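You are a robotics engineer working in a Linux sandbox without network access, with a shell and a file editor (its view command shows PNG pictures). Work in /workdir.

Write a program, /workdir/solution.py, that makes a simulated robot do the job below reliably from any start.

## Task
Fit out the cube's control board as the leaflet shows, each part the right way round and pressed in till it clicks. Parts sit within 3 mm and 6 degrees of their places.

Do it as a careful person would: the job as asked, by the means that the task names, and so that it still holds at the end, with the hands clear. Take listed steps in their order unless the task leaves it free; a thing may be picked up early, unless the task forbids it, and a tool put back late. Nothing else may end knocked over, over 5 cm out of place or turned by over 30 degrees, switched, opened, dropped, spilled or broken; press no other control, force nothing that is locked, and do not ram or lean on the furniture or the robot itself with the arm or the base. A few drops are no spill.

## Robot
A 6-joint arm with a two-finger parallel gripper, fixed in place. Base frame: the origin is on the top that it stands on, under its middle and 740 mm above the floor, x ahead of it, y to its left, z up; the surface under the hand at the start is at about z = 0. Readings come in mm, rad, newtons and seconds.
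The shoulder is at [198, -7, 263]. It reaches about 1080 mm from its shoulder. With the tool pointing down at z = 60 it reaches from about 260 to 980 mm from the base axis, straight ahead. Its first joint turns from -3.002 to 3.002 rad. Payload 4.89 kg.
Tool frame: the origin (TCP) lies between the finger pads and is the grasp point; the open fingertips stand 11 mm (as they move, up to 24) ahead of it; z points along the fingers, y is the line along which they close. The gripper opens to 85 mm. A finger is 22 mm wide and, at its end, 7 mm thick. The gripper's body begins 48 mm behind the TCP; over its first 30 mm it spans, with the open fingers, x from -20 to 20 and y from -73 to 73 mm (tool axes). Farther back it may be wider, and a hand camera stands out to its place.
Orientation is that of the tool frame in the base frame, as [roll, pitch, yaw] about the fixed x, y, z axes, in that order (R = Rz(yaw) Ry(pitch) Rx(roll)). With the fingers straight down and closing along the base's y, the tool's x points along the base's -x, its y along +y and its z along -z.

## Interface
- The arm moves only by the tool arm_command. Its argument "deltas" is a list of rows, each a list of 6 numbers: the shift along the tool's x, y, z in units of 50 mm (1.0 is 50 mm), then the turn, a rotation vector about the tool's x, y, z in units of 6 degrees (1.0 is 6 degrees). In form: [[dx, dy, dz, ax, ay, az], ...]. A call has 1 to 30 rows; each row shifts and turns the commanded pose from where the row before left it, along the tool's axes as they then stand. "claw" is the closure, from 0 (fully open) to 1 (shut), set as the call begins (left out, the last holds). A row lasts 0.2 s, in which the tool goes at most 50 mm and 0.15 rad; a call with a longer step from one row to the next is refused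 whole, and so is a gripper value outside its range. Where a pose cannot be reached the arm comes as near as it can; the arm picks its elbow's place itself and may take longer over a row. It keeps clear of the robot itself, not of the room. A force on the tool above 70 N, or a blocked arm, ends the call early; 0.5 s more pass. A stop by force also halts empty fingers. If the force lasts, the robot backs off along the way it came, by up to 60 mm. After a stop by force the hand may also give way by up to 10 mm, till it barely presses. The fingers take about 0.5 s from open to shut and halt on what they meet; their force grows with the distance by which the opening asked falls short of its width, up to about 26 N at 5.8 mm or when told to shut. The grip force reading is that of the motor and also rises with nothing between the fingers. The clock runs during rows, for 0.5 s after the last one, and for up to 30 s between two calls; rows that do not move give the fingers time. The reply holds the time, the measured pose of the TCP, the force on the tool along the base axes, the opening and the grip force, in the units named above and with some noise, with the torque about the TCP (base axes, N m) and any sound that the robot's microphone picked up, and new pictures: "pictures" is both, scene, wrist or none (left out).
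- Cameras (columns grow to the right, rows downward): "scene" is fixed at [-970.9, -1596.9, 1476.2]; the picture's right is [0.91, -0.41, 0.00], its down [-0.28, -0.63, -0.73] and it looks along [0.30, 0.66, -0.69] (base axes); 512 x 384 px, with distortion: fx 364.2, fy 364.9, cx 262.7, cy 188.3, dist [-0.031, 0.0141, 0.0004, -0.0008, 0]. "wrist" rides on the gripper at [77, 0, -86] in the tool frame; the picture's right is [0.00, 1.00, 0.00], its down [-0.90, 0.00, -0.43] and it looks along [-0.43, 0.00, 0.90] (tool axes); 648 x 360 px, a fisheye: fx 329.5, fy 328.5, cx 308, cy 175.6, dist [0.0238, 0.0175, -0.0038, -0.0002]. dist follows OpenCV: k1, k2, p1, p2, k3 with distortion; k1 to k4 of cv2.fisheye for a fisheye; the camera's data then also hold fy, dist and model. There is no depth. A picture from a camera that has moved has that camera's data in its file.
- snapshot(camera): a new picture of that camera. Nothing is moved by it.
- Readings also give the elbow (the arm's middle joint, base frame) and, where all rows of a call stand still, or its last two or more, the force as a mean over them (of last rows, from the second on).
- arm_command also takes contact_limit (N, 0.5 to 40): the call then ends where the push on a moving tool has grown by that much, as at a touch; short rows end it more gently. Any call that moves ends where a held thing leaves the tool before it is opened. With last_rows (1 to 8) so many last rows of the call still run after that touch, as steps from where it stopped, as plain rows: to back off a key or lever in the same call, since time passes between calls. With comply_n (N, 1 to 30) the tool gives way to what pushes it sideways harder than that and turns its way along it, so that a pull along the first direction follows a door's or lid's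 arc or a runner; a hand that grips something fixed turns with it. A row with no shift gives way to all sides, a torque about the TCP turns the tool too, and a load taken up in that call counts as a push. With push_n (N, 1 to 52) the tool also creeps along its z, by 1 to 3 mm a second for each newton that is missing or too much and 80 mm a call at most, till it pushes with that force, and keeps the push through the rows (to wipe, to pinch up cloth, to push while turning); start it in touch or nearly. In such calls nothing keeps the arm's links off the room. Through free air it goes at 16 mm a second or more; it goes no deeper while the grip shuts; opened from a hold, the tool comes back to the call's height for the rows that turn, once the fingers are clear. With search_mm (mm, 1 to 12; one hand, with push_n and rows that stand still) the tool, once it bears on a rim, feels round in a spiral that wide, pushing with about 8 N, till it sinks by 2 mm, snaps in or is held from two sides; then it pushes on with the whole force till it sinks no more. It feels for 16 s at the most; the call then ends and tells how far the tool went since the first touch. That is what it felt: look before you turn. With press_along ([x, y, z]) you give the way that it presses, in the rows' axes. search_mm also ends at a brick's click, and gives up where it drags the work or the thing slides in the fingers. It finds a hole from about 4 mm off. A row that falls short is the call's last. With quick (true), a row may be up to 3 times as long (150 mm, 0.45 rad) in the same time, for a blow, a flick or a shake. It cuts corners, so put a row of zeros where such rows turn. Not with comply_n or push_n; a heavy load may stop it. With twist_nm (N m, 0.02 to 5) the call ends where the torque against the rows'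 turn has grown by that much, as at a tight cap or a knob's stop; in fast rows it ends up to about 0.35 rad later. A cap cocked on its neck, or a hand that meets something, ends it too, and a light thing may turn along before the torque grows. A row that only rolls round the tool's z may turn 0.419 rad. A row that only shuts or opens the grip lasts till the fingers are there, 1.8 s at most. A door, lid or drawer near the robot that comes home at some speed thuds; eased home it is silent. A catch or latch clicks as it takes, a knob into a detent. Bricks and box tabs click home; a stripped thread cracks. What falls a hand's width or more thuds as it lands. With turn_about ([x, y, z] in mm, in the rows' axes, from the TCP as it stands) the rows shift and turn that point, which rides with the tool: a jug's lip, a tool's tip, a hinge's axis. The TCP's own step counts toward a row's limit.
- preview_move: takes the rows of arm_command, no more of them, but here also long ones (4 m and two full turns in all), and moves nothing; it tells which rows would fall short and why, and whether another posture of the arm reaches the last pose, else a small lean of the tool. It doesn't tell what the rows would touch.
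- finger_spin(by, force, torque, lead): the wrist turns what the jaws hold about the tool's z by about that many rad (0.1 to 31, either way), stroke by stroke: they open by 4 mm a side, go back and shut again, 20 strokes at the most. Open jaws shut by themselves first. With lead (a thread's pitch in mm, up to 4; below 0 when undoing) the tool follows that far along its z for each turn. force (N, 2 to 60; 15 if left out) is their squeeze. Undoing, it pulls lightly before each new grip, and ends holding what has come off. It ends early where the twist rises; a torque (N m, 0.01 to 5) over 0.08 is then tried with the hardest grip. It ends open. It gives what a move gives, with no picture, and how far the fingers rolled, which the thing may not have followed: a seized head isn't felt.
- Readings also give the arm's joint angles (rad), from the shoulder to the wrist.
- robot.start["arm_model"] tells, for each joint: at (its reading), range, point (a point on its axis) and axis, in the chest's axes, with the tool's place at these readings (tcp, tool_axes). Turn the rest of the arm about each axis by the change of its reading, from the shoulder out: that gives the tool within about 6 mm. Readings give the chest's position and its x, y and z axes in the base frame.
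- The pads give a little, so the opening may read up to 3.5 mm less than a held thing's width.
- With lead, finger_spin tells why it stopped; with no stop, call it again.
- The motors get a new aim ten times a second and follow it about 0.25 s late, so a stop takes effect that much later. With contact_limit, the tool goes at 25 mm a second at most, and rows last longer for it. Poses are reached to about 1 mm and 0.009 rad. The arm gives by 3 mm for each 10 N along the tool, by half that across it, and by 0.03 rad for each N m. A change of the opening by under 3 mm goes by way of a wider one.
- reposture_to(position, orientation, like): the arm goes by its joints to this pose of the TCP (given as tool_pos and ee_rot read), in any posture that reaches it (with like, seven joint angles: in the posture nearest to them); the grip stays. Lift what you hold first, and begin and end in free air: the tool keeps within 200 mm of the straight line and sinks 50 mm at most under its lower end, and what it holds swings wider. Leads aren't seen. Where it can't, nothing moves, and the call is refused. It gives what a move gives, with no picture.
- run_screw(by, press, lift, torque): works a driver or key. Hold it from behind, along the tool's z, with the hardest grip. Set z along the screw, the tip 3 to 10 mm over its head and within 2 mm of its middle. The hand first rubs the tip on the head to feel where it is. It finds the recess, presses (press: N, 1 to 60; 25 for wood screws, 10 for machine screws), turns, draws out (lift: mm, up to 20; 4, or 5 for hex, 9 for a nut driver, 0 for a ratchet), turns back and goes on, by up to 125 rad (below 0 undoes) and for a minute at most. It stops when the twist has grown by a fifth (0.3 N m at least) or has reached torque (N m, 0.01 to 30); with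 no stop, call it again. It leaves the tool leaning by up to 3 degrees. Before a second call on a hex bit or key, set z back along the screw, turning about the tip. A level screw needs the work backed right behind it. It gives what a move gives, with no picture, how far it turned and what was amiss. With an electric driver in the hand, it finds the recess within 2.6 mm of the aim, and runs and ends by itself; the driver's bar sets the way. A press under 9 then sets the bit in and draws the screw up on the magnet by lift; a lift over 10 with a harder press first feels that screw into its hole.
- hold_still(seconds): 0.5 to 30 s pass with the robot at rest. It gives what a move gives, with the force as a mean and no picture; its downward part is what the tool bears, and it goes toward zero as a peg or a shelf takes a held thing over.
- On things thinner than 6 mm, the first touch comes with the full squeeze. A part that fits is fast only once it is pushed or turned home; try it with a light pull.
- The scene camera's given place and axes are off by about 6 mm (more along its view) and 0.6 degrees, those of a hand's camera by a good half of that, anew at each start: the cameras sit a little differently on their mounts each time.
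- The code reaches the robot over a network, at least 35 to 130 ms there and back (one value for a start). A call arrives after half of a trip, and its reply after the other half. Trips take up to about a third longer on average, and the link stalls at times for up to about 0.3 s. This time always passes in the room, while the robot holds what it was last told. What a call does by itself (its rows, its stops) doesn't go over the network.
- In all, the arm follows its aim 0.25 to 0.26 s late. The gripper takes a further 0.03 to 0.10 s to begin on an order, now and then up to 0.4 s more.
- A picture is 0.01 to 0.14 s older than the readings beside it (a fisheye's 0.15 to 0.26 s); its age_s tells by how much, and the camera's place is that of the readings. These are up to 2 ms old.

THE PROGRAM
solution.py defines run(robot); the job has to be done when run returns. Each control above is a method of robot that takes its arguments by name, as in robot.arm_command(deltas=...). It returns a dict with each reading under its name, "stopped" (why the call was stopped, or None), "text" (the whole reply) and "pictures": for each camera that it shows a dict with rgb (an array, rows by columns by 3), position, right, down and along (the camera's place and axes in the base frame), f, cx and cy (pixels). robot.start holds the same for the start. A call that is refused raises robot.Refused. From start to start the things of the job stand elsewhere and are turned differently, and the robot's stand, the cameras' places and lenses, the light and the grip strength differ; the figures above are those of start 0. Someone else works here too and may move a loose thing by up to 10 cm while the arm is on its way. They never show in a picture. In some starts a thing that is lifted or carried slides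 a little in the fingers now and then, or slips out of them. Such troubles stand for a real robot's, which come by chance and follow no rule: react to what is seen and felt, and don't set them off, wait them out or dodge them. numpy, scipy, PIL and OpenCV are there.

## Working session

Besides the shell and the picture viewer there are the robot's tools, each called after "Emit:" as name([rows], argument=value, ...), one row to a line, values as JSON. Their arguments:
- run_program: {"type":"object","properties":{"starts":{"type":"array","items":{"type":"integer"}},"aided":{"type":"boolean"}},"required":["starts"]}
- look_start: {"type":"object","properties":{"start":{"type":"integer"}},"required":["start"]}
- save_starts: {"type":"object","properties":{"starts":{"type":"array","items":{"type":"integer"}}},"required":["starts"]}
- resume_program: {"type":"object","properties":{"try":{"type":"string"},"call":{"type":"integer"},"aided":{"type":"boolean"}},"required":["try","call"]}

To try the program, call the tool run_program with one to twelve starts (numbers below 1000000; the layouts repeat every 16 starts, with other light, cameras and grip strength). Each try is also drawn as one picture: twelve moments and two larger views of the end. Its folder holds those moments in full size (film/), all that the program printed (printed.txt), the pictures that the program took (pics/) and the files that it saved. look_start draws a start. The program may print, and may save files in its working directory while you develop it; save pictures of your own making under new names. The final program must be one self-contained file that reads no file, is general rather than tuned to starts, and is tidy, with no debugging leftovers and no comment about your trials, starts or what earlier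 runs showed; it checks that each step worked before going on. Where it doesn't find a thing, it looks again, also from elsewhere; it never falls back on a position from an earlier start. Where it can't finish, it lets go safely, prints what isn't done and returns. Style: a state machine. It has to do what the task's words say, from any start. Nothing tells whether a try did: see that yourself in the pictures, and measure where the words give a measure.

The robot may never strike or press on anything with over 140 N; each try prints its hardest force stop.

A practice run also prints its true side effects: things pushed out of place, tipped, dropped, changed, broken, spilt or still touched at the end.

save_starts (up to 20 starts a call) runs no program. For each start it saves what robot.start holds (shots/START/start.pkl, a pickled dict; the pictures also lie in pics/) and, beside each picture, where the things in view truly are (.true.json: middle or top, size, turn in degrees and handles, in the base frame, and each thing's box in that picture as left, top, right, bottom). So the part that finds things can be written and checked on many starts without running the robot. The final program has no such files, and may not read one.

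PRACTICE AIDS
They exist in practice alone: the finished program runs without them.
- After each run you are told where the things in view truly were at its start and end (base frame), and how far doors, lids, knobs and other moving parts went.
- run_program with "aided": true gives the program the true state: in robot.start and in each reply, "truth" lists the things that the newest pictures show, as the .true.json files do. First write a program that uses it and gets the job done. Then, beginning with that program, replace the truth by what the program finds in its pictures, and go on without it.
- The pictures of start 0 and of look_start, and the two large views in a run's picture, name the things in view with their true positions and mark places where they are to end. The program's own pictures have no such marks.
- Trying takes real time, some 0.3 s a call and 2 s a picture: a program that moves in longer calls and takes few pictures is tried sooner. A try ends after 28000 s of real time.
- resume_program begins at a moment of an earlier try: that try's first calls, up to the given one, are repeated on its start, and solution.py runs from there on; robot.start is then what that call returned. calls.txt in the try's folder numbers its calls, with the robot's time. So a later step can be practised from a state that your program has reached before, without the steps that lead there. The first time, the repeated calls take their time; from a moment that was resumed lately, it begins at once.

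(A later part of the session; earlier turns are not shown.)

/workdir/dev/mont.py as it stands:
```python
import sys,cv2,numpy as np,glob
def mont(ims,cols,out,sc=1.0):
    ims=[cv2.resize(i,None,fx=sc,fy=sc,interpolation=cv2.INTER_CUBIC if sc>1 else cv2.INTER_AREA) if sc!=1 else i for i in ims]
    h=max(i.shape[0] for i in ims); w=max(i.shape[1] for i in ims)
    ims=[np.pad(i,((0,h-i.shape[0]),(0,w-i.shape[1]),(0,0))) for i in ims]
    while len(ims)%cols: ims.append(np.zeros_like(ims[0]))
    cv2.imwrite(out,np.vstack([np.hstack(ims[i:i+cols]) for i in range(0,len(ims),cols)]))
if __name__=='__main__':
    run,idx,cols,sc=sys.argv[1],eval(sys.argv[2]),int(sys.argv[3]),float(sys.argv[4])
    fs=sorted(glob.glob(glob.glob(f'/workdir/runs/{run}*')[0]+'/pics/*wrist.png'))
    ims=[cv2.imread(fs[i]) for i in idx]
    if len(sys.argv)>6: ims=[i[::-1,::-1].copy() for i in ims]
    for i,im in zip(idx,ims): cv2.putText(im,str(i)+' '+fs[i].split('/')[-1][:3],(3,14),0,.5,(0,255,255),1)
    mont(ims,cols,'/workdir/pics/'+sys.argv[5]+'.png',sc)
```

```bash
cd /workdir; cat src/90_job.py
```

```text
# ----------------------------------------------------------------------------- the state machine

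STIFFNESS = 2.7  # N for each mm that the arm gives
PATIENCE, LAST_PATIENCE = 16, 22  # the setbacks after which a place is put off, and given up


class Job:
    """Each state is a method that does one step, checks it and returns the next state."""

    def __init__(self, robot):
        self.arm, self.scene = Arm(robot), Scene()
        self.random = np.random.default_rng(0)
        self.overviews, self.close_ups, self.leads, self.trail, self.last_route = [], [], [], [], []
        self.setbacks, self.patience, self.tight = Counter(), PATIENCE, TIGHT
        self.cells = self.unseen = self.place = self.part = self.plan = self.held = None
        self.to_socket, self.inspections, self.doubted = False, 0, []

    def run(self):
        state = self.orient
        while state:
            try:
                state = state()
            except Exception as setback:  # also a refused call or a picture that can't be fitted: the hand is made safe first
                print(f'{state.__name__}: {setback}')
                self.setbacks[self.place] += 1
                state = self.recover if self.setbacks[self.place] < self.patience + 5 else self.finish

    # ---- moves that several states use

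    def room(self):
        return Room(self.scene, self.arm.joints, self.part, self.tight)

    def hand(self, opening=None):
        """The outline of the hand, at its widest on the way to this opening, and of what it holds."""
        outline = hand_outline(min(round(max(self.arm.opening, opening or 0)), 85))
        return outline if self.held is None else np.vstack([outline, apply(self.held, self.part.kind.points)])

    def travel(self, find_route, **options):
        """Takes a route through free air; where there is none from here, the empty hand first goes back the way it came."""
        arm, route = self.arm, find_route(self.room())
        if route is None and self.last_route and self.held is None:
            reached = np.argmin([length((tool - arm.tool)[:3, 3]) + angle_between(tool, arm.tool) for tool in self.last_route])
            way_back, self.last_route = self.last_route[:max(reached, 1)][::-1], []
            arm.move(way_back)
            route = find_route(self.room())
        if route is None:
            raise Setback('there is no free way')
        self.last_route = [arm.tool] + route
        arm.move(route, **options)

    def view(self, tools, costs):
        """Takes a picture from the best of these poses."""
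        opening = 85 if self.held is None else None
        self.travel(lambda room: room.route_to_best(tools, costs, self.hand(opening)), opening=opening, look=True)
        return self.arm.picture

    def view_of(self, point, radius, distance, earlier=()):
        return self.view(*self.room().close_views(point, radius, distance, earlier))

    def approach(self, access, opening=None, look=True):
        """Goes through free air to where an access begins."""
        goal, hand, laden = joints_for(shifted(*access.way[0]) @ access.tool, access.flip), self.hand(opening), self.held is not None
        self.travel(lambda room: room.route(goal, hand, laden) or room.route(goal, hand, laden, 300), opening=opening, look=look)
        if self.arm.joints[4] * access.flip < 0:
            raise Setback('the wrist is bent the wrong way')

    def descend(self, access, tool, height):
        """Follows an access, ready to stop at a touch, till this high above the tool pose."""
        for shift in [*access.way[1:-2], height * UP]:
            self.trail.append(self.arm.tool)
            if self.arm.move([shifted(*shift) @ tool], step=5, limit=6):
                raise Touch('the hand met something on its way down')

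    def withdraw(self, look=False):
        """Goes straight up, and back into free air the way that the hand came."""
        trail, self.trail = self.trail[::-1], []
        rise = (trail[0] - self.arm.tool)[2, 3] if trail else CLEAR_HEIGHT - apply(self.arm.tool, self.hand())[:, 2].min()
        if trail or look or rise > 3:
            self.arm.move([shifted(z=max(rise, 0)) @ self.arm.tool] + trail, step=20, look=look)

    def lose_part(self, point):
        """Forgets where the part was, and marks the table round the point where it was last as worth a look."""
        self.scene.loose = [part for part in self.scene.loose if part is not self.part]
        self.held, self.leads, self.close_ups = None, [point * (1, 1, 0) + 15 * UP] * 3, []
        self.unseen = np.maximum(self.unseen, 4 * np.exp(-(length(self.cells[:, :2] - point[:2]) / 150) ** 2))

    def leave_part(self):
        """Notes the part as lying loose about where the hand has left it."""
        self.part.doubt, self.part.area, self.close_ups = 3, np.inf, []
        self.scene.loose = [part for part in self.scene.loose if part is not self.part] + [self.part]

    def again(self, state, cost=.5):
        """The state, unless the place has had too many tries."""
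        self.setbacks[self.place] += cost
        return state if self.setbacks[self.place] < self.patience else self.choose

    def overview(self):
        """Takes a picture of as much of the unseen table as can be had; None if there is nothing left to see."""
        def share_seen(picture):
            return scene.in_sight(picture, self.cells) * np.clip((680 - length(self.cells - picture.eye)) / 200, 0, .9)

        scene, arm, tools = self.scene, self.arm, []
        for cell in self.random.choice(self.cells, 1200, p=self.unseen / self.unseen.sum()):
            slant = twisted((0, 0, 0), (*self.random.normal(0, .35, 2), 0)) @ turned('z', self.random.uniform(0, 360))
            tools.append(shifted(*cell) @ slant @ POINTING_DOWN @ turned('y', 18) @ shifted(*-CAMERA[:3, 3]))
            tools[-1][:3, 3] += self.random.uniform(250, 520) * slant[:3, 2]
        room, tools = self.room(), np.array(tools)
        free = np.min([room.pose_costs(tools, flip, 85, -8) for flip in FLIPS], 0) < 4
        tools = tools[free & (apply_each(tools, hand_outline(85))[..., 2].min(1) > room.floor)][:120]
        gains = np.array([self.unseen @ share_seen(Picture(arm.picture.data, arm.lens, tool, posture_for(tool), 85)) for tool in tools])
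        if gains.max(initial=0) < 1.5:
            return None
        picture = self.view(tools, 15 * (1 - gains / gains.max()))
        self.unseen *= 1 - share_seen(picture)
        return picture

    def take_in(self, picture, lost=None):
        recheck_parts(self.scene, picture, self.part)
        spot_parts(self.scene, picture, lost)

    def follow_board(self):
        """Brings the board's pose up to date from the latest picture or, if it has been moved, from a wider view."""
        def in_hand():
            return self.part if self.held is None else Part(self.part.kind, self.arm.tool @ self.held)

        scene, views = self.scene, []
        board = track_board(scene, self.arm.picture, scene.board, in_hand())
        while board is None and len(views) < 3:
            views.append(self.view_of(scene.board[:3, 3], 100, 260, views))
            board = track_board(scene, views[-1], find_board(views[-1])[0], in_hand(), rough=True)
        if board is None:
            raise Setback('the board is not to be seen')
        before, scene.board = scene.board, board
        if length((board - before)[:3, 3]) > 4:
            scene.loose = [part for part in scene.loose if part is self.part or not scene.on_board(part.middle, 5)]

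    # ---- the states

    def orient(self):
        """Finds the table, and with it the wall, in the fixed camera's picture."""
        robot, scene = self.arm.robot, self.scene
        reply = robot.snapshot(camera='scene') if self.setbacks else robot.start
        scene.table = find_table(reply['pictures']['scene'])
        if scene.table is None:
            raise Setback('the table is not to be seen')
        cells = square(scene.table[:3, 3], 720, 20, 8).reshape(-1, 3)
        self.cells = cells[scene.on_table(cells, 20) & (STAND.gaps(cells) > 40)]
        self.unseen = np.where(scene.on_table(self.cells, 90), 1, .3)
        return self.survey

    def survey(self):
        """Looks over the table from high up till the board and the leaflet are known."""
        scene, picture = self.scene, self.overview()
        if picture is None or len(self.overviews) > 20:
            self.unseen[:] = 1
            raise Setback('the board or the leaflet is not to be seen')
        self.overviews.append((picture, *find_board(picture)))
        pictures, boards, scores = zip(*self.overviews)
        if self.unseen.mean() > .16 and len(pictures) < 6 or max(scores) < .5:
            return self.survey
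        scene.board, scene.leaflet = boards[np.argmax(scores)], find_leaflet(scene, pictures)
        return self.survey if scene.leaflet is None else self.calibrate

    def calibrate(self):
        """Looks at the board from four sides to learn how the camera sits, then takes stock of the table."""
        scene, pictures = self.scene, []
        for x, y in ((-50, 10), (50, -10), (-50, -10), (50, 10)):
            pictures.append(self.view_of(apply(scene.board, (x, y, BOARD_TOP)), 60, 185, pictures))
        board = calibrate_lens(scene, pictures)
        if board is None:
            scene.board = find_board(pictures[-1])[0]
            raise Setback('the views of the board do not agree')
        overviews = [picture for picture, _, _ in self.overviews]
        scene.board, leaflet, holder = board, find_leaflet(scene, overviews + pictures), find_holder(scene, overviews)
        if leaflet is not None:
            scene.leaflet = leaflet
        if holder is not None:
            pictures.append(self.view_of(holder[:3, 3], 50, 250))
            scene.holder = fit_holder(holder, pictures[-1])
        for picture in overviews + pictures:
            self.take_in(picture)
        return self.choose

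    def choose(self):
        """Takes the next place of the leaflet's order, and a part for it."""
        def drawback(part):
            return (30 * self.setbacks[part] + 200 * max(.45 - part.quality, 0)
                    - scene.room_round(part) - 90 * scene.on_board(part.middle))

        scene, self.part = self.scene, None
        self.place = next((place for place in PLACES if place not in scene.filled and self.setbacks[place] < self.patience), None)
        if self.place is None:
            last_round, self.patience = self.patience == LAST_PATIENCE, LAST_PATIENCE
            return self.inspect if last_round else self.choose
        parts = [part for part in scene.loose if part.kind is self.place.kind]
        if self.leads or not parts:
            return self.search
        self.part, self.close_ups = min(parts, key=drawback), []
        return self.look

    def search(self):
        """Looks for a part of the wanted kind: first where one was lost, then wherever the table is least known."""
        kind, known = self.place.kind, list(self.scene.loose)
        if self.leads:
            lead = self.leads.pop()
            picture = self.view_of(lead, 50, 240, self.close_ups)
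            self.close_ups.append(picture)
            if self.scene.on_board(lead, 20):
                self.follow_board()
        else:
            picture = self.overview()
        if picture is None or self.unseen.mean() < .01 and not self.leads:
            self.unseen[:], self.leads = 1, [apply(self.scene.board, (x, 0, BOARD_TOP)) for x in (-70, 70, -70, 70)]
            self.scene.false_leads.clear()
            self.setbacks[self.place] += 3
        if picture is None:
            raise Setback(f'no {kind.name} is to be seen')
        self.take_in(picture, kind)
        if any(part.kind is kind and all(length(part.middle - other.middle) > 8 for other in known) for part in self.scene.loose):
            self.leads = []
        return self.choose

    def look(self):
        """Sees from close by how the part lies; from three sides, unless it lies free on the table and all went well so far."""
        scene, part = self.scene, self.part
        self.close_ups.append(self.view_of(part.middle, part.kind.shape.radius, 175, self.close_ups))
        if scene.on_board(part.middle, 20):
            self.follow_board()
        wanted = 3 if not self.locate() else 2 if self.setbacks[part] else 1
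        if len(self.close_ups) < wanted:
            return self.look
        place = scene.socket_holding(part)
        if place and not part.jammed:
            self.place = place
            scene.loose.remove(part)
            return self.press
        return self.make_plan

    def locate(self):
        """Fits the part to its close-ups and tells whether it lies free; one that isn't there is forgotten."""
        scene, part, self.close_ups = self.scene, self.part, self.close_ups[-4:]
        found, picture = locate_part(scene, part, self.close_ups), self.close_ups[-1]
        if found.quality > min(.05 * len(self.close_ups), .15) - .02 and not scene.is_fitted(found):
            part.pose, part.doubt, part.quality, part.area = found.pose, found.doubt, max(found.quality, part.quality), found.area
        elif found.quality > -.2 and len(self.close_ups) == 1:
            return False
        elif part.quality < .3:
            scene.loose.remove(part)
            scene.false_leads.append(part.middle)
            self.part = None
        else:
            self.lose_part(part.middle)
        self.take_in(picture)
        if part not in scene.loose:
            raise Setback(f'the {part.kind.name} is not where it was seen')
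        return scene.lies_free(found, part)

    def make_plan(self):
        self.plan, self.to_socket = plan_transfer(self.room(), self.part, self.place)
        return self.nudge if self.plan is NO_PLAN or self.setbacks[self.part] % 4 == 3 else self.pick

    def nudge(self):
        """Pushes a part that can't be grasped to where the fingers have room."""
        arm, part = self.arm, self.part
        access, push = plan_nudge(self.room(), part, self.random)
        if access is NO_ACCESS:
            self.setbacks[self.place] += 2
            raise Setback(f'the {part.kind.name} cannot be reached where it lies')
        self.setbacks[part] = 0
        self.approach(access, 0, look=False)
        self.descend(access, access.tool, 0)
        arm.move([shifted(*push) @ access.tool], step=2, limit=5)
        part.pose = shifted(*(arm.tool - access.tool)[:2, 3] * .8) @ part.pose
        self.leave_part()
        arm.move([access.tool], step=8)
        self.withdraw()
        return self.again(self.look, 1)

    def pick(self):
        arm, part, grasp, access = self.arm, self.part, self.plan.grasp, self.plan.pick
        self.approach(access, access.opening)
        planned = part.pose
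        if not still_there(self.scene, part, arm.picture, 4):
            self.close_ups = []
            return self.again(self.look)
        self.close_ups.append(arm.picture)
        self.locate()
        if not same_pose(part.kind, part.pose, planned, 2, 5):
            return self.again(self.make_plan)
        tool = part.pose @ inverse(planned) @ access.tool
        self.descend(access, tool, 4)
        if grasp.height or apply(part.pose, part.kind.points)[:, 2].min() > 1:
            arm.move([tool], step=1.2, limit=3)
        else:
            arm.move([shifted(z=-2) @ tool], step=.6, limit=2)
            arm.shift(UP * (max(arm.force[2], 0) / STIFFNESS + .4))
        if abs(arm.tool - tool)[2, 3] > 2:
            raise Setback('the fingers did not get down beside the part')
        arm.move([], opening=0)
        if not -3.5 < arm.opening - grasp.width < 1.8:
            raise Setback('the fingers did not close on the part')
        self.scene.loose.remove(part)
        self.held, part.jammed, arm.latched = between_pads(part.kind, inverse(arm.tool) @ part.pose), False, False
        return self.lever if part.wedged else self.lift

    def lever(self):
        """Tips a part slowly out of the pocket that it is wedged in, while the table keeps the holder level."""
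        tipped = self.plan.drop.tool @ self.held
        self.arm.move([part_way(self.part.pose, tipped, share) @ inverse(self.held) for share in np.linspace(0, 1, 140)], limit=20)
        self.part.pose, self.to_socket = self.arm.tool @ self.held, True
        self.trail = [shifted(*shift) @ self.arm.tool for shift in self.plan.drop.way[:-1]]
        return self.lift

    def lift(self):
        """Lifts the part, and feels that it came along and that the holder didn't."""
        arm, part, trail = self.arm, self.part, self.trail
        self.withdraw()
        self.check_hold()
        levered, part.wedged = part.wedged, self.scene.beside(self.scene.holder, HOLDER, part.middle) < 0 and arm.weigh() > .7
        if not part.wedged:
            return self.carry if self.to_socket and not levered else self.set_down
        self.trail = trail
        arm.move(trail + [part.pose @ inverse(self.held)], step=3, limit=12)
        self.let_go(self.plan.pick.opening)
        self.leave_part()
        self.withdraw()
        return self.again(self.look, 1)

    def check_hold(self):
        if self.arm.opening < self.plan.grasp.width - 3.5:
            raise Setback('the part has left the fingers')

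    def grasp_now(self):
        return self.plan.grasp._replace(tool=inverse(self.held))

    def carry(self):
        """Brings the part over its socket, and sees whether the board and the part are still where they were."""
        scene, kind, steady = self.scene, self.part.kind, False
        for _ in range(4):
            planned = scene.seated_pose(self.place)
            self.approach(self.plan.drop)
            self.check_hold()
            picture, slide = self.arm.picture, slide_in_hand(kind, self.held, self.arm.picture)
            self.held = self.held @ shifted(z=-slide)
            if slide > 5:
                raise Setback('the part has slid too far in the fingers')
            if not steady:
                self.follow_board()
            steady = same_pose(kind, planned, scene.seated_pose(self.place), 4, 3)
            if steady and picture is self.arm.picture:
                return self.insert
            self.plan = self.plan._replace(drop=socket_site(self.room(), self.place).access(self.plan.grasp, self.plan.drop.flip))
            if self.plan.drop is NO_ACCESS:
                break
        raise Setback('the socket cannot be reached with the part held like this')

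    def insert(self):
        """Feels for the socket's mouth with light strokes, each where it is likeliest to be, and pushes the part in."""
        arm, kind, access = self.arm, self.part.kind, self.plan.drop
        rim = shifted(z=kind.travel) @ self.scene.seated_pose(self.place)
        at_rim = min((rim @ turn @ inverse(self.held) for turn in kind.turns), key=lambda tool: angle_between(tool, access.tool))
        self.descend(access, at_rim, 4)
        offsets, force = square((0, 0), 2.5, .25, 0).reshape(-1, 3), 12 if kind.stiff else 8
        belief, fits = (1 + length(offsets) ** 2) ** -2, np.exp(-(cdist(offsets, offsets) / .7) ** 2)
        for stroke in range(8):
            aim = shifted(*offsets[(fits @ belief).argmax()]) @ at_rim
            arm.move([shifted(z=1.5) @ aim, shifted(z=1 - kind.travel - force / STIFFNESS) @ aim], step=1, limit=force)
            depth = (at_rim - arm.tool)[2, 3]
            if arm.latched or depth > max(3.5 - .6 * stroke, 1.7):
                return self.release
            belief *= 1 - .9 * np.exp(-(length((offsets - (arm.tool - at_rim)[:3, 3])[:, :2]) / .7) ** 2)
            arm.shift(UP * (max(depth, 0) + 1.5 + arm.force[2] / STIFFNESS))
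        raise Setback(f'the {kind.name} does not enter its socket')

    def let_go(self, opening):
        """Takes the load off the fingers and opens them."""
        arm = self.arm
        if arm.force[2] > 4:
            arm.shift(UP * (arm.force[2] - 2.5) / STIFFNESS)
        self.part.pose, self.held = arm.tool @ self.held, None
        arm.move([], opening=opening)

    def release(self):
        self.let_go(self.plan.drop.opening)
        self.withdraw(look=not self.arm.latched)
        if not self.arm.latched and not stands_in_socket(self.scene, self.place, self.arm.picture):
            raise Setback(f'the {self.part.kind.name} does not stand in its socket')
        return self.tick_off if self.arm.latched else self.press

    def set_down(self):
        """Lays the part on the table, where it can be grasped anew."""
        arm, part, access = self.arm, self.part, self.plan.drop
        if self.to_socket:
            access = plan_set_down(self.room(), part.kind, self.grasp_now())
        if access is NO_ACCESS:
            raise Setback('there is no spot to lay the part on')
        self.to_socket = True
        self.approach(access, look=False)
        with contextlib.suppress(Touch):  # a part that has slid in the fingers reaches the table early
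            self.descend(access, access.tool, 8)
            arm.move([shifted(z=-5) @ access.tool], step=.6, limit=2)
        self.let_go(access.opening)
        self.leave_part()
        self.withdraw()
        return self.again(self.look)

    def press(self):
        """Feels that the part is in its socket, and presses it home with the shut fingertips, no harder than it takes."""
        arm, kind, access = self.arm, self.place.kind, plan_press(self.room(), self.place)
        if access is NO_ACCESS:
            raise Setback('there is no room to press the part home')
        self.approach(access, 0, look=False)
        self.part.jammed, arm.latched = True, False
        self.descend(access, access.tool, kind.travel + 1)
        for force in (4, 36, 40, 40) if kind.stiff else (3, 12, 20, 30):
            arm.move([shifted(z=-force / STIFFNESS - 2) @ access.tool], step=1.2, limit=force)
            height = (arm.tool - access.tool)[2, 3]
            if arm.latched or not -2.5 < height < kind.travel - .5:
                break
        self.withdraw()
        if not arm.latched and not -2.5 < height < .7:
            raise Setback(f'the {kind.name} does not click home')
        return self.tick_off

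    def tick_off(self):
        self.scene.filled.add(self.place)
        self.tight = TIGHT
        print(f'The {self.place.kind.name} is in.')
        return self.choose

    def recover(self):
        """Gets the hand empty and into free air, and keeps track of the part."""
        arm, scene = self.arm, self.scene
        self.setbacks[self.part] += self.part is not None
        if arm.fell_short:
            self.tight = min(self.tight + 4, ROOMY)
        if self.held is not None:
            arm.move([])
            if arm.latched:
                return self.release
            if arm.opening < 3:
                self.lose_part((arm.tool @ self.held)[:3, 3])
        elif arm.shut and arm.opening > 3:
            arm.move([], opening=arm.opening + 6)
        elif self.part and self.part not in scene.loose and not self.leads:
            self.leave_part()
        self.withdraw()
        if self.held is not None:
            return self.set_down
        if scene.table is None:
            return self.orient
        return self.survey if scene.leaflet is None else self.choose if arm.lens.any() else self.calibrate

    def inspect(self):
        """Looks over the board once more; a part that may have come loose is pressed again."""
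        scene, pictures = self.scene, []
        self.inspections += 1
        if self.inspections == 1:
            for x in (-60, 60, -60, 60):
                pictures.append(self.view_of(apply(scene.board, (x, 0, BOARD_TOP)), 70, 230, pictures))
                self.follow_board()
            for place in scene.filled:
                corners = apply(scene.seated_pose(place), place.kind.shape.corners)
                verdicts = [stands_in_socket(scene, place, picture) for picture in pictures if picture.shows(corners).all()]
                if verdicts and not any(verdicts) or self.arm.clicks < len(scene.filled):
                    self.doubted.append(place)
        if not self.doubted:
            return self.finish
        self.place = self.doubted.pop()
        self.part = Part(self.place.kind, scene.seated_pose(self.place))
        scene.filled.remove(self.place)
        return self.press

    def finish(self):
        """Lets go of whatever is still held, lifts the hand clear and tells what isn't done."""
        arm = self.arm
        try:
            if self.held is not None:
                arm.shift(-UP * (apply(arm.tool, self.hand())[:, 2].min() + 3), step=3, limit=3)
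                self.let_go(arm.opening + 8)
            self.withdraw()
        except (Setback, arm.robot.Refused) as setback:
            print(f'finish: {setback}')
        left = [place.kind.name for place in PLACES if place not in self.scene.filled]
        print('Not fitted: ' + ', '.join(left) if left else 'The board is fitted out.')


def run(robot):
    Job(robot).run()
```

```bash
cd /workdir; cat src/25_colours.py; cat dev/hook.py; cat dev/rv.py; cat dev/dv.py; ls shots | tr '\n' ' '
```

```text
# ------------------------------------------------------------------------------------- colours

TABLE_COLOUR, GREENNESS = np.array([110., 138., 158.]), np.array([-.5, 1, -.5], F32)
PAINTS = {  # the colour in full light, the share of it that is left in deep shade, and the most white that glare adds
    'table': ((132, 164, 187), .32, 35), 'tray': ((85, 85, 86), .18, 25), 'black': ((30, 30, 30), 0, 65),
    'charcoal': ((40, 40, 40), 0, 200), 'grey': ((170, 171, 173), .26, 40), 'steel': ((330, 332, 335), .12, 50),
    'fins': ((120, 72, 70), .4, 250), 'white': ((275, 274, 268), .28, 80), 'green': ((16, 78, 30), .35, 170),
    'lime': ((42, 130, 56), .3, 120), 'teal': ((32, 124, 140), .3, 110), 'blue': ((30, 60, 136), .3, 160),
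    'purple': ((88, 42, 135), .3, 170), 'red': ((135, 16, 12), .3, 170), 'orange': ((225, 112, 34), .26, 110),
    'yellow': ((215, 172, 25), .3, 120),
}
SHADE_AXES = (np.arange(-1.3, 1.5, .025), np.arange(-1.8, 1.1, .025), np.arange(3, 6.1, .1))


def shade_of(colours):
    """Red against green, blue against green and brightness, all as logarithms."""
    red, green, blue = np.moveaxis(np.log(colours + 20), -1, 0)
    return red - green, blue - green, np.log(colours.mean(-1) + 20)


def shade_index(colours):
    return tuple(np.clip((value - axis[0]) / (axis[1] - axis[0]) + .5, 0, len(axis) - 1).astype(int)
                 for value, axis in zip(shade_of(colours), SHADE_AXES))


@functools.lru_cache(maxsize=None)
def likeness_table(paint):
    """How like this paint each shade is, from 0 to 1."""
    colour, least_light, most_glare = PAINTS[paint]
    table = np.zeros([len(axis) for axis in SHADE_AXES], F32)
    casts = [(1, 1, 1)] + [(1.06, 1, .9)] * (paint != 'table')
    for light, glare, cast in itertools.product(np.linspace(0, 1, 14) ** 1.5, np.linspace(0, 1, 12) ** 1.7, casts):
        shade = shade_of((np.multiply(colour, least_light + light * (1 - least_light)) + glare * most_glare) * cast)
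        hue_play = .055 + .1 * np.hypot(*shade[:2]) * (paint != 'table') + .06 * max(0, 4.8 - shade[2])
        a, b, c = (np.exp(-.5 * abs((axis - value) / play) ** 3 / 1.5).astype(F32)
                   for axis, value, play in zip(SHADE_AXES, shade, (hue_play, hue_play, .15)))
        np.maximum(table, F32(min(1, .7 + 1.5 * light, 1.25 - .7 * glare)) * a[:, None, None] * b[:, None] * c, out=table)
    return table


def likeness(colours, paint):
    return likeness_table(paint)[shade_index(colours)]


# ---- dev hooks
import pickle, time, traceback
LOG = []
def dprint(*a):
    open('dev.txt', 'a').write(' '.join(map(str, a)) + '\n')
def pz(T): return np.r_[T[:3, 3], np.degrees(Rotation.from_matrix(T[:3, :3]).as_rotvec())].round(1).tolist()
class Spy:
    def __init__(s, r): s.r = r; s.start = r.start; s.Refused = r.Refused; s.keep(r.start, {})
    def keep(s, o, k):
        if 't' not in o: return o
        LOG.append(dict(o, args=k, pictures={c: {a: b for a, b in p.items() if a != 'rgb'} | {'png': cv2.imencode('.png', p['rgb'])[1]} for c, p in o['pictures'].items()}))
        dprint('   ', len(LOG) - 1, o['t'], len(k.get('deltas', [])), 'L%g' % k['contact_limit'] if 'contact_limit' in k else '', o['tool_pos'], o.get('mean force', o['ft_force']), 'w', o['grip_width'], 'PIC' if o['pictures'] else '', (o['stopped'] or '')[:17 if 'as was asked' in (o['stopped'] or '') else 150], o.get('heard', ''), [v for a, v in o.items() if a.startswith('out of') or 'search_mm' in k and isinstance(v, str) and a not in ('text', 'heard', 'stopped') and 'joints' not in a] or '')
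        return o
    def __getattr__(s, n): return lambda **k: s.keep(getattr(s.r, n)(**k), k)
STATES = []
STRESS = []; STRESS_BOARDS = [(480, 300), (330, -394)]; DROPPED = set(); real_carry = Job.carry
def carry(self):
    if not STRESS or self.place in DROPPED: return real_carry(self)
    DROPPED.add(self.place); d = self.plan.drop; way = turned('z', self.random.uniform(0, 360))[:3, 0]; off = way * self.random.uniform(35, 75) + 4 * UP
    self.approach(d._replace(tool=shifted(*off) @ d.tool), look=False)
    self.arm.shift(-way * 40, step=20, opening=self.arm.opening + 14); self.arm.shift(UP * 15); self.arm.move([], opening=0)
    raise Setback('STRESS drop')
Job.carry = carry
def spy_state(name):
    f = getattr(Job, name)
    @functools.wraps(f)
    def g(self):
        sc = self.scene
        if LOG[-1]['t'] > TMAX or time.process_time() > TMAX / 2: raise KeyboardInterrupt('time')
        dprint('==', name, self.place and (PLACES.index(self.place), self.place.kind.name), 'call', len(LOG) - 1, 'cpu', round(time.process_time()))
        STATES.append(dict(name=name, call=len(LOG) - 1, lens=self.arm.lens.copy(), table=sc.table, board=sc.board, holder=sc.holder, leaflet=sc.leaflet, held=self.held, joints=self.arm.joints,
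                           loose=[(KINDS.index(p.kind), p.pose, p.doubt, p.quality, p.area) for p in sc.loose], filled=[PLACES.index(p) for p in sc.filled],
                           place=self.place and PLACES.index(self.place), part=self.part and (KINDS.index(self.part.kind), self.part.pose), pi=sc.loose.index(self.part) if self.part in sc.loose else None))
        try: r = f(self)
        except Setback as e: dprint('SETBACK', name, e); raise
        except Exception as e: dprint('SETBACK', name, 'BUG', repr(e)); dprint(traceback.format_exc()); raise
        if name == 'make_plan' and self.plan is NO_PLAN: dprint('plan NONE')
        elif name == 'make_plan':
            p = self.plan; dprint('plan', 'direct' if self.to_socket else 'STAGE', round(p.cost, 1), 'flip', p.pick.flip, 'lean', lean_of(p.pick.tool).round(), lean_of(p.drop.tool).round(), 'w', p.grasp.width, 'h', p.grasp.height, 'open', p.pick.opening, p.drop.opening, 'way', len(p.pick.way), len(p.drop.way))
        if name == 'calibrate': dprint('lens', self.arm.lens.round(2), 'board', pz(sc.board), 'leaflet', pz(sc.leaflet), 'holder', sc.holder is not None and pz(sc.holder), 'n', len(sc.loose), 'missing', [k.name for k in KINDS if sc.missing(k)])
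        return r
    setattr(Job, name, g)
for n in 'orient survey calibrate choose search look make_plan pick lever lift carry insert release set_down nudge press recover inspect finish'.split(): spy_state(n)
def spy_fn(name, fmt):
    f = globals()[name]
    def g(*a, **k):
        r = f(*a, **k); dprint('  ', name, None if r is None else fmt(r, *a)); return r
    globals()[name] = g
spy_fn('locate_part', lambda r, sc, part, P: (r.middle.round(1).tolist(), round(yaw_of(r.pose), 1), 'tilt', round(180 - lean_of(r.pose)), 'q', round(float(r.quality), 2), len(P)))
spy_fn('track_board', lambda r, sc, p, b, *a: pz(inverse(b) @ r))
spy_fn('slide_in_hand', lambda r, *a: r)
spy_fn('plan_nudge', lambda r, *a: r[1])
spy_fn('stands_in_socket', lambda r, *a: r)
ONLY = None; RESUME = None; TMAX = 2600; PATIENCE, LAST_PATIENCE = 12, 16; T0 = time.time(); real_print = print
def print(*a): dprint('PRINT', *a)
def run(robot):
    np.set_printoptions(legacy='1.25', suppress=True, linewidth=200)
    job = Job(Spy(robot))
    STRESS.extend(1 for t in robot.start.get('truth', []) if t['name'] == 'control board' and any(length(np.subtract(t['centre'][:2], b)) < 5 for b in STRESS_BOARDS))
    if STRESS: globals().update(TMAX=3000)
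    if ONLY:
        for i, p in enumerate(PLACES):
            if i not in ONLY: job.setbacks[p] = 99
    if RESUME:
        t = pickle.loads(RESUME); sc = job.scene; sc.table, sc.board, sc.holder, sc.leaflet = [t[k] for k in ('table', 'board', 'holder', 'leaflet')]
        sc.loose = [Part(KINDS[k], *r) for k, *r in t['loose']]; sc.filled = {PLACES[i] for i in t['filled']}; job.arm.lens[:] = t['lens']; job.arm.clicks = len(sc.filled)
        globals().update(find_table=lambda data: sc.table, TMAX=TMAX + LOG[-1]['t']); job.setbacks['x'] = 0; job.orient(); job.arm.move([], look=True); job.unseen *= .1; job.orient = job.choose
    try: job.run()
    except BaseException: real_print(traceback.format_exc()[-100:])
    real_print('open', [i for i, p in enumerate(PLACES) if p not in job.scene.filled], 'real', round(time.time() - T0), 'calls', len(LOG), 't', LOG[-1]['t'], 'cpu', round(time.process_time()))
    pickle.dump(LOG, open('log.pkl', 'wb')); pickle.dump(STATES, open('states.pkl', 'wb'))
from dv import *
class Run:
    def __init__(s,name):
        s.dir=(glob.glob(f'/workdir/runs/{name}') or glob.glob(f'/workdir/runs/{name}*'))[0]; s.L=pickle.load(open(s.dir+'/log.pkl','rb')); s.S=pickle.load(open(s.dir+'/states.pkl','rb')); s.lens=s.S[-1]['lens']
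    def pic(s,i):
        o=s.L[i]; d=o['pictures']['wrist']; return Picture(dict(d,rgb=cv2.imdecode(d['png'],1)),s.lens,toolof(o),np.delete(o['joint angles'],2),o['grip_width'])
    def state(s,call,name=None): return [t for t in s.S if t['call']<=call and name in(None,t['name'])][-1]
    def scene(s,t):
        if isinstance(t,int): t=s.state(t)
        sc=Scene(); sc.table,sc.board,sc.holder,sc.leaflet=[t[k] for k in('table','board','holder','leaflet')]
        sc.loose=[Part(KINDS[k],*r) for k,*r in t['loose']]; sc.filled={PLACES[i] for i in t['filled']}
        part=sc.loose[t['pi']] if t['pi'] is not None else t['part'] and Part(KINDS[t['part'][0]],t['part'][1])
        return sc,part,None if t['place'] is None else PLACES[t['place']]
    def pics(s,*names):
        """(state, next state, call) for each picture taken in such states"""
        return [(a,b,i) for a,b in zip(s.S,s.S[1:]) if a['name'] in names for i in range(a['call']+1,b['call']+1) if 'wrist' in s.L[i]['pictures']]
    def truth(s,i,kind,near):
        T=[t for t in s.L[i].get('truth',[]) if NAMES.get(t['name']) is kind and length(np.array(t['centre'])-near)<25]
        return T and (T[0]['centre'],T[0]['yaw'],T[0]['tilt'])
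def crop(p,shape,pose,size=160,text='',r=8,edges=True):
    q=Patch(p,apply(pose,shape.middle),shape.radius+r,(shape.radius+r)/size*2)
    return overlay(shape,pose if edges else shifted(0,0,-9999),q,size,text)
import os,sys,pickle,glob,time,json
os.system('cat /workdir/src/*.py > /workdir/dev/sol.py')
sys.dont_write_bytecode=True
from sol import *
import sol
from mont import mont
np.set_printoptions(precision=2,suppress=True,linewidth=170)
def load(run): return pickle.load(open((glob.glob(f'/workdir/runs/{run}') or glob.glob(f'/workdir/runs/{run}*'))[0]+'/log.pkl','rb'))
def gam(im,g=.7): return (255*(np.clip(im,0,255)/255.)**g).astype(np.uint8)[...,::-1].copy()
def toolof(o):
    T=shifted(*o['tool_pos']); T[:3,:3]=Rotation.from_euler('xyz',o['ee_rot']).as_matrix(); return T
def pic(o,lens): return Picture(o['pictures']['wrist'],lens,toolof(o),np.delete(o['joint angles'],2),o['grip_width'])
def overlay(shape,pose,p,size=240,text=''):
    lab,_=p.render(shape,pose); im=gam(p.image*(.6+.4*p.valid[...,None]))
    im=cv2.resize(im,(size,size),interpolation=cv2.INTER_CUBIC)
    q=object.__new__(Patch); q.__dict__.update(p.__dict__); q.size=size; q.focal=p.focal*size/p.size; q.slopes=((np.arange(size)-(size-1)/2)/q.focal).astype(F32); lab,_=q.render(shape,pose)
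    e=(lab!=np.roll(lab,1,0))|(lab!=np.roll(lab,1,1)); im[e]=im[e]//2+np.array((127,0,127),np.uint8)
    cv2.putText(im,text,(2,12),0,.42,(0,0,0)); return im
def show(ims,cols,sc=1.): mont(ims,cols,'/workdir/pics/a.png',sc)
def fitdims(fn,P,patches,its=7,h=.2,prior=.02,name=''):
    """fn(**P)->(shape,[pose per patch])"""
    keys=list(P); x=np.array([P[k] for k in keys],float); x0=x.copy()
    for it in range(its):
        H=np.zeros((len(x),len(x))); g=np.zeros(len(x))
        for i,p in enumerate(patches):
            def ren(x):
                m,T=fn(**dict(zip(keys,x))); return m,p.render(m,T[i] if isinstance(T,list) else T)[0]
            m,lab=ren(x); N=3*len(m.solids)+1; fg=lab>=0; sig=p.softness
            w=(blur(fg.astype(F32),sig)<.03)*p.valid+F32(1e-5); bg=blur(p.image*w[...,None],1.3/p.step)/blur(w,1.3/p.step)[...,None]
            n=np.maximum(np.bincount(lab.ravel()+1,p.valid.ravel(),N),1)[:,None]
            mean=lambda a: np.stack([np.bincount(lab.ravel()+1,(a[...,k]*p.valid).ravel(),N) for k in range(3)],1)/n
            col=mean(p.image).astype(F32); pred=lambda l: np.where((l>=0)[...,None],col[l+1],bg)
            for _ in range(3): col=np.clip(col+mean(p.image-blur(pred(lab),sig)),0,400).astype(F32)
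            ex=(.6 if it<its//2 else .1)/p.step
            pr=blur(pred(lab),np.hypot(ex,sig)); r=blur(p.image,ex)-pr
            G=blur((np.gradient(pr,axis=0)**2+np.gradient(pr,axis=1)**2).sum(2),3*sig)/p.step**2
            w=np.sqrt(p.valid/(G+15**2)/(1+(r*r).sum(2)/(G*.5+200)))[...,None]*p.step
            J=np.array([(blur(pred(ren(x+h*e)[1])-pred(ren(x-h*e)[1]),np.hypot(ex,sig))*w/(2*h))[::2,::2].ravel() for e in np.eye(len(x))])
            H+=4*J@J.T; g+=4*J@(r*w)[::2,::2].ravel()
        x+=np.clip(1.2*np.linalg.solve(H+np.eye(len(x))*(prior+.3),g-prior*(x-x0)),-1,1)
    P=dict(zip(keys,x)); print(name,' '.join(f'{k}={v:.2f}' for k,v in P.items()),flush=True); return P
LENS0=np.array([0.53,-.85,1.76,-0.77,0.33,0.53,0,0,0,0])
NAMES={'black processor module':PROCESSOR,'green regulator module':REGULATOR,'purple gyro module':GYRO,'blue radio module':RADIO,'white display module':DISPLAY,'red driver module':DRIVER,'yellow fuse':FUSE,'green terminal block':GREEN_BLOCK,'orange terminal block':ORANGE_BLOCK,'teal relay':RELAY,'grey knob':KNOB}
def truepose(t):
    k=NAMES[t['name']]; m=k.shape.middle.copy()
    if k in (GREEN_BLOCK,ORANGE_BLOCK): m[1]=-1
    T=shifted(*t['centre'])@turned('z',t['yaw'])@turned('x',t['tilt'])@shifted(*-m)
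    z=apply(T,k.shape.corners)[...,2].min()
    if abs(z)<1.2: T[2,3]-=z
    return k,T
0 1 10 11 12 13 14 15 2 3 4 5 6 7 8 9 
```

Emit:
save_starts(starts=[1000,1001,1002,1003,1004,1005,1006,1007,1008,1009,1010,1011,1012,1013,1014,1015,1016,1017,1018,1019])

```text
shots/1000: start.pkl, pics/000_scene.true.json, pics/000_wrist.true.json
shots/1001: start.pkl, pics/000_scene.true.json, pics/000_wrist.true.json
shots/1002: start.pkl, pics/000_scene.true.json, pics/000_wrist.true.json
shots/1003: start.pkl, pics/000_scene.true.json, pics/000_wrist.true.json
shots/1004: start.pkl, pics/000_scene.true.json, pics/000_wrist.true.json
shots/1005: start.pkl, pics/000_scene.true.json, pics/000_wrist.true.json
shots/1006: start.pkl, pics/000_scene.true.json, pics/000_wrist.true.json
shots/1007: start.pkl, pics/000_scene.true.json, pics/000_wrist.true.json
shots/1008: start.pkl, pics/000_scene.true.json, pics/000_wrist.true.json
shots/1009: start.pkl, pics/000_scene.true.json, pics/000_wrist.true.json
shots/1010: start.pkl, pics/000_scene.true.json, pics/000_wrist.true.json
shots/1011: start.pkl, pics/000_scene.true.json, pics/000_wrist.true.json
shots/1012: start.pkl, pics/000_scene.true.json, pics/000_wrist.true.json
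shots/1013: start.pkl, pics/000_scene.true.json, pics/000_wrist.true.json
shots/1014: start.pkl, pics/000_scene.true.json, pics/000_wrist.true.json
shots/1015: start.pkl, pics/000_scene.true.json, pics/000_wrist.true.json
shots/1016: start.pkl, pics/000_scene.true.json, pics/000_wrist.true.json
shots/1017: start.pkl, pics/000_scene.true.json, pics/000_wrist.true.json
shots/1018: start.pkl, pics/000_scene.true.json, pics/000_wrist.true.json
shots/1019: start.pkl, pics/000_scene.true.json, pics/000_wrist.true.json
```

Emit:
save_starts(starts=[1020,1021,1022,1023,1024,1025,1026,1027,1028,1029,1030,1031,1032,1033,1034,1035,1036,1037,1038,1039])

```text
shots/1020: start.pkl, pics/000_scene.true.json, pics/000_wrist.true.json
shots/1021: start.pkl, pics/000_scene.true.json, pics/000_wrist.true.json
shots/1022: start.pkl, pics/000_scene.true.json, pics/000_wrist.true.json
shots/1023: start.pkl, pics/000_scene.true.json, pics/000_wrist.true.json
shots/1024: start.pkl, pics/000_scene.true.json, pics/000_wrist.true.json
shots/1025: start.pkl, pics/000_scene.true.json, pics/000_wrist.true.json
shots/1026: start.pkl, pics/000_scene.true.json, pics/000_wrist.true.json
shots/1027: start.pkl, pics/000_scene.true.json, pics/000_wrist.true.json
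shots/1028: start.pkl, pics/000_scene.true.json, pics/000_wrist.true.json
shots/1029: start.pkl, pics/000_scene.true.json, pics/000_wrist.true.json
shots/1030: start.pkl, pics/000_scene.true.json, pics/000_wrist.true.json
shots/1031: start.pkl, pics/000_scene.true.json, pics/000_wrist.true.json
shots/1032: start.pkl, pics/000_scene.true.json, pics/000_wrist.true.json
shots/1033: start.pkl, pics/000_scene.true.json, pics/000_wrist.true.json
shots/1034: start.pkl, pics/000_scene.true.json, pics/000_wrist.true.json
shots/1035: start.pkl, pics/000_scene.true.json, pics/000_wrist.true.json
shots/1036: start.pkl, pics/000_scene.true.json, pics/000_wrist.true.json
shots/1037: start.pkl, pics/000_scene.true.json, pics/000_wrist.true.json
shots/1038: start.pkl, pics/000_scene.true.json, pics/000_wrist.true.json
shots/1039: start.pkl, pics/000_scene.true.json, pics/000_wrist.true.json
```

Emit:
save_starts(starts=[1040,1041,1042,1043,1044,1045,1046,1047,1048,1049,1050,1051,1052,1053,1054,1055,1056,1057,1058,1059])

```text
shots/1040: start.pkl, pics/000_scene.true.json, pics/000_wrist.true.json
shots/1041: start.pkl, pics/000_scene.true.json, pics/000_wrist.true.json
shots/1042: start.pkl, pics/000_scene.true.json, pics/000_wrist.true.json
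start 1043: the simulator could not run this start; take another
shots/1044: start.pkl, pics/000_scene.true.json, pics/000_wrist.true.json
shots/1045: start.pkl, pics/000_scene.true.json, pics/000_wrist.true.json
shots/1046: start.pkl, pics/000_scene.true.json, pics/000_wrist.true.json
shots/1047: start.pkl, pics/000_scene.true.json, pics/000_wrist.true.json
shots/1048: start.pkl, pics/000_scene.true.json, pics/000_wrist.true.json
shots/1049: start.pkl, pics/000_scene.true.json, pics/000_wrist.true.json
shots/1050: start.pkl, pics/000_scene.true.json, pics/000_wrist.true.json
shots/1051: start.pkl, pics/000_scene.true.json, pics/000_wrist.true.json
shots/1052: start.pkl, pics/000_scene.true.json, pics/000_wrist.true.json
shots/1053: start.pkl, pics/000_scene.true.json, pics/000_wrist.true.json
shots/1054: start.pkl, pics/000_scene.true.json, pics/000_wrist.true.json
shots/1055: start.pkl, pics/000_scene.true.json, pics/000_wrist.true.json
shots/1056: start.pkl, pics/000_scene.true.json, pics/000_wrist.true.json
shots/1057: start.pkl, pics/000_scene.true.json, pics/000_wrist.true.json
shots/1058: start.pkl, pics/000_scene.true.json, pics/000_wrist.true.json
shots/1059: start.pkl, pics/000_scene.true.json, pics/000_wrist.true.json
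```

Emit:
save_starts(starts=[1060,1061,1062,1063,1064,1065,1066,1067,1068,1069,1070,1071,1072,1073,1074,1075,1076,1077,1078,33])

```text
shots/1060: start.pkl, pics/000_scene.true.json, pics/000_wrist.true.json
shots/1061: start.pkl, pics/000_scene.true.json, pics/000_wrist.true.json
shots/1062: start.pkl, pics/000_scene.true.json, pics/000_wrist.true.json
shots/1063: start.pkl, pics/000_scene.true.json, pics/000_wrist.true.json
shots/1064: start.pkl, pics/000_scene.true.json, pics/000_wrist.true.json
shots/1065: start.pkl, pics/000_scene.true.json, pics/000_wrist.true.json
shots/1066: start.pkl, pics/000_scene.true.json, pics/000_wrist.true.json
shots/1067: start.pkl, pics/000_scene.true.json, pics/000_wrist.true.json
shots/1068: start.pkl, pics/000_scene.true.json, pics/000_wrist.true.json
shots/1069: start.pkl, pics/000_scene.true.json, pics/000_wrist.true.json
shots/1070: start.pkl, pics/000_scene.true.json, pics/000_wrist.true.json
shots/1071: start.pkl, pics/000_scene.true.json, pics/000_wrist.true.json
shots/1072: start.pkl, pics/000_scene.true.json, pics/000_wrist.true.json
shots/1073: start.pkl, pics/000_scene.true.json, pics/000_wrist.true.json
shots/1074: start.pkl, pics/000_scene.true.json, pics/000_wrist.true.json
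start 1075: the simulator could not run this start; take another
shots/1076: start.pkl, pics/000_scene.true.json, pics/000_wrist.true.json
shots/1077: start.pkl, pics/000_scene.true.json, pics/000_wrist.true.json
shots/1078: start.pkl, pics/000_scene.true.json, pics/000_wrist.true.json
shots/33: start.pkl, pics/000_scene.true.json, pics/000_wrist.true.json
```

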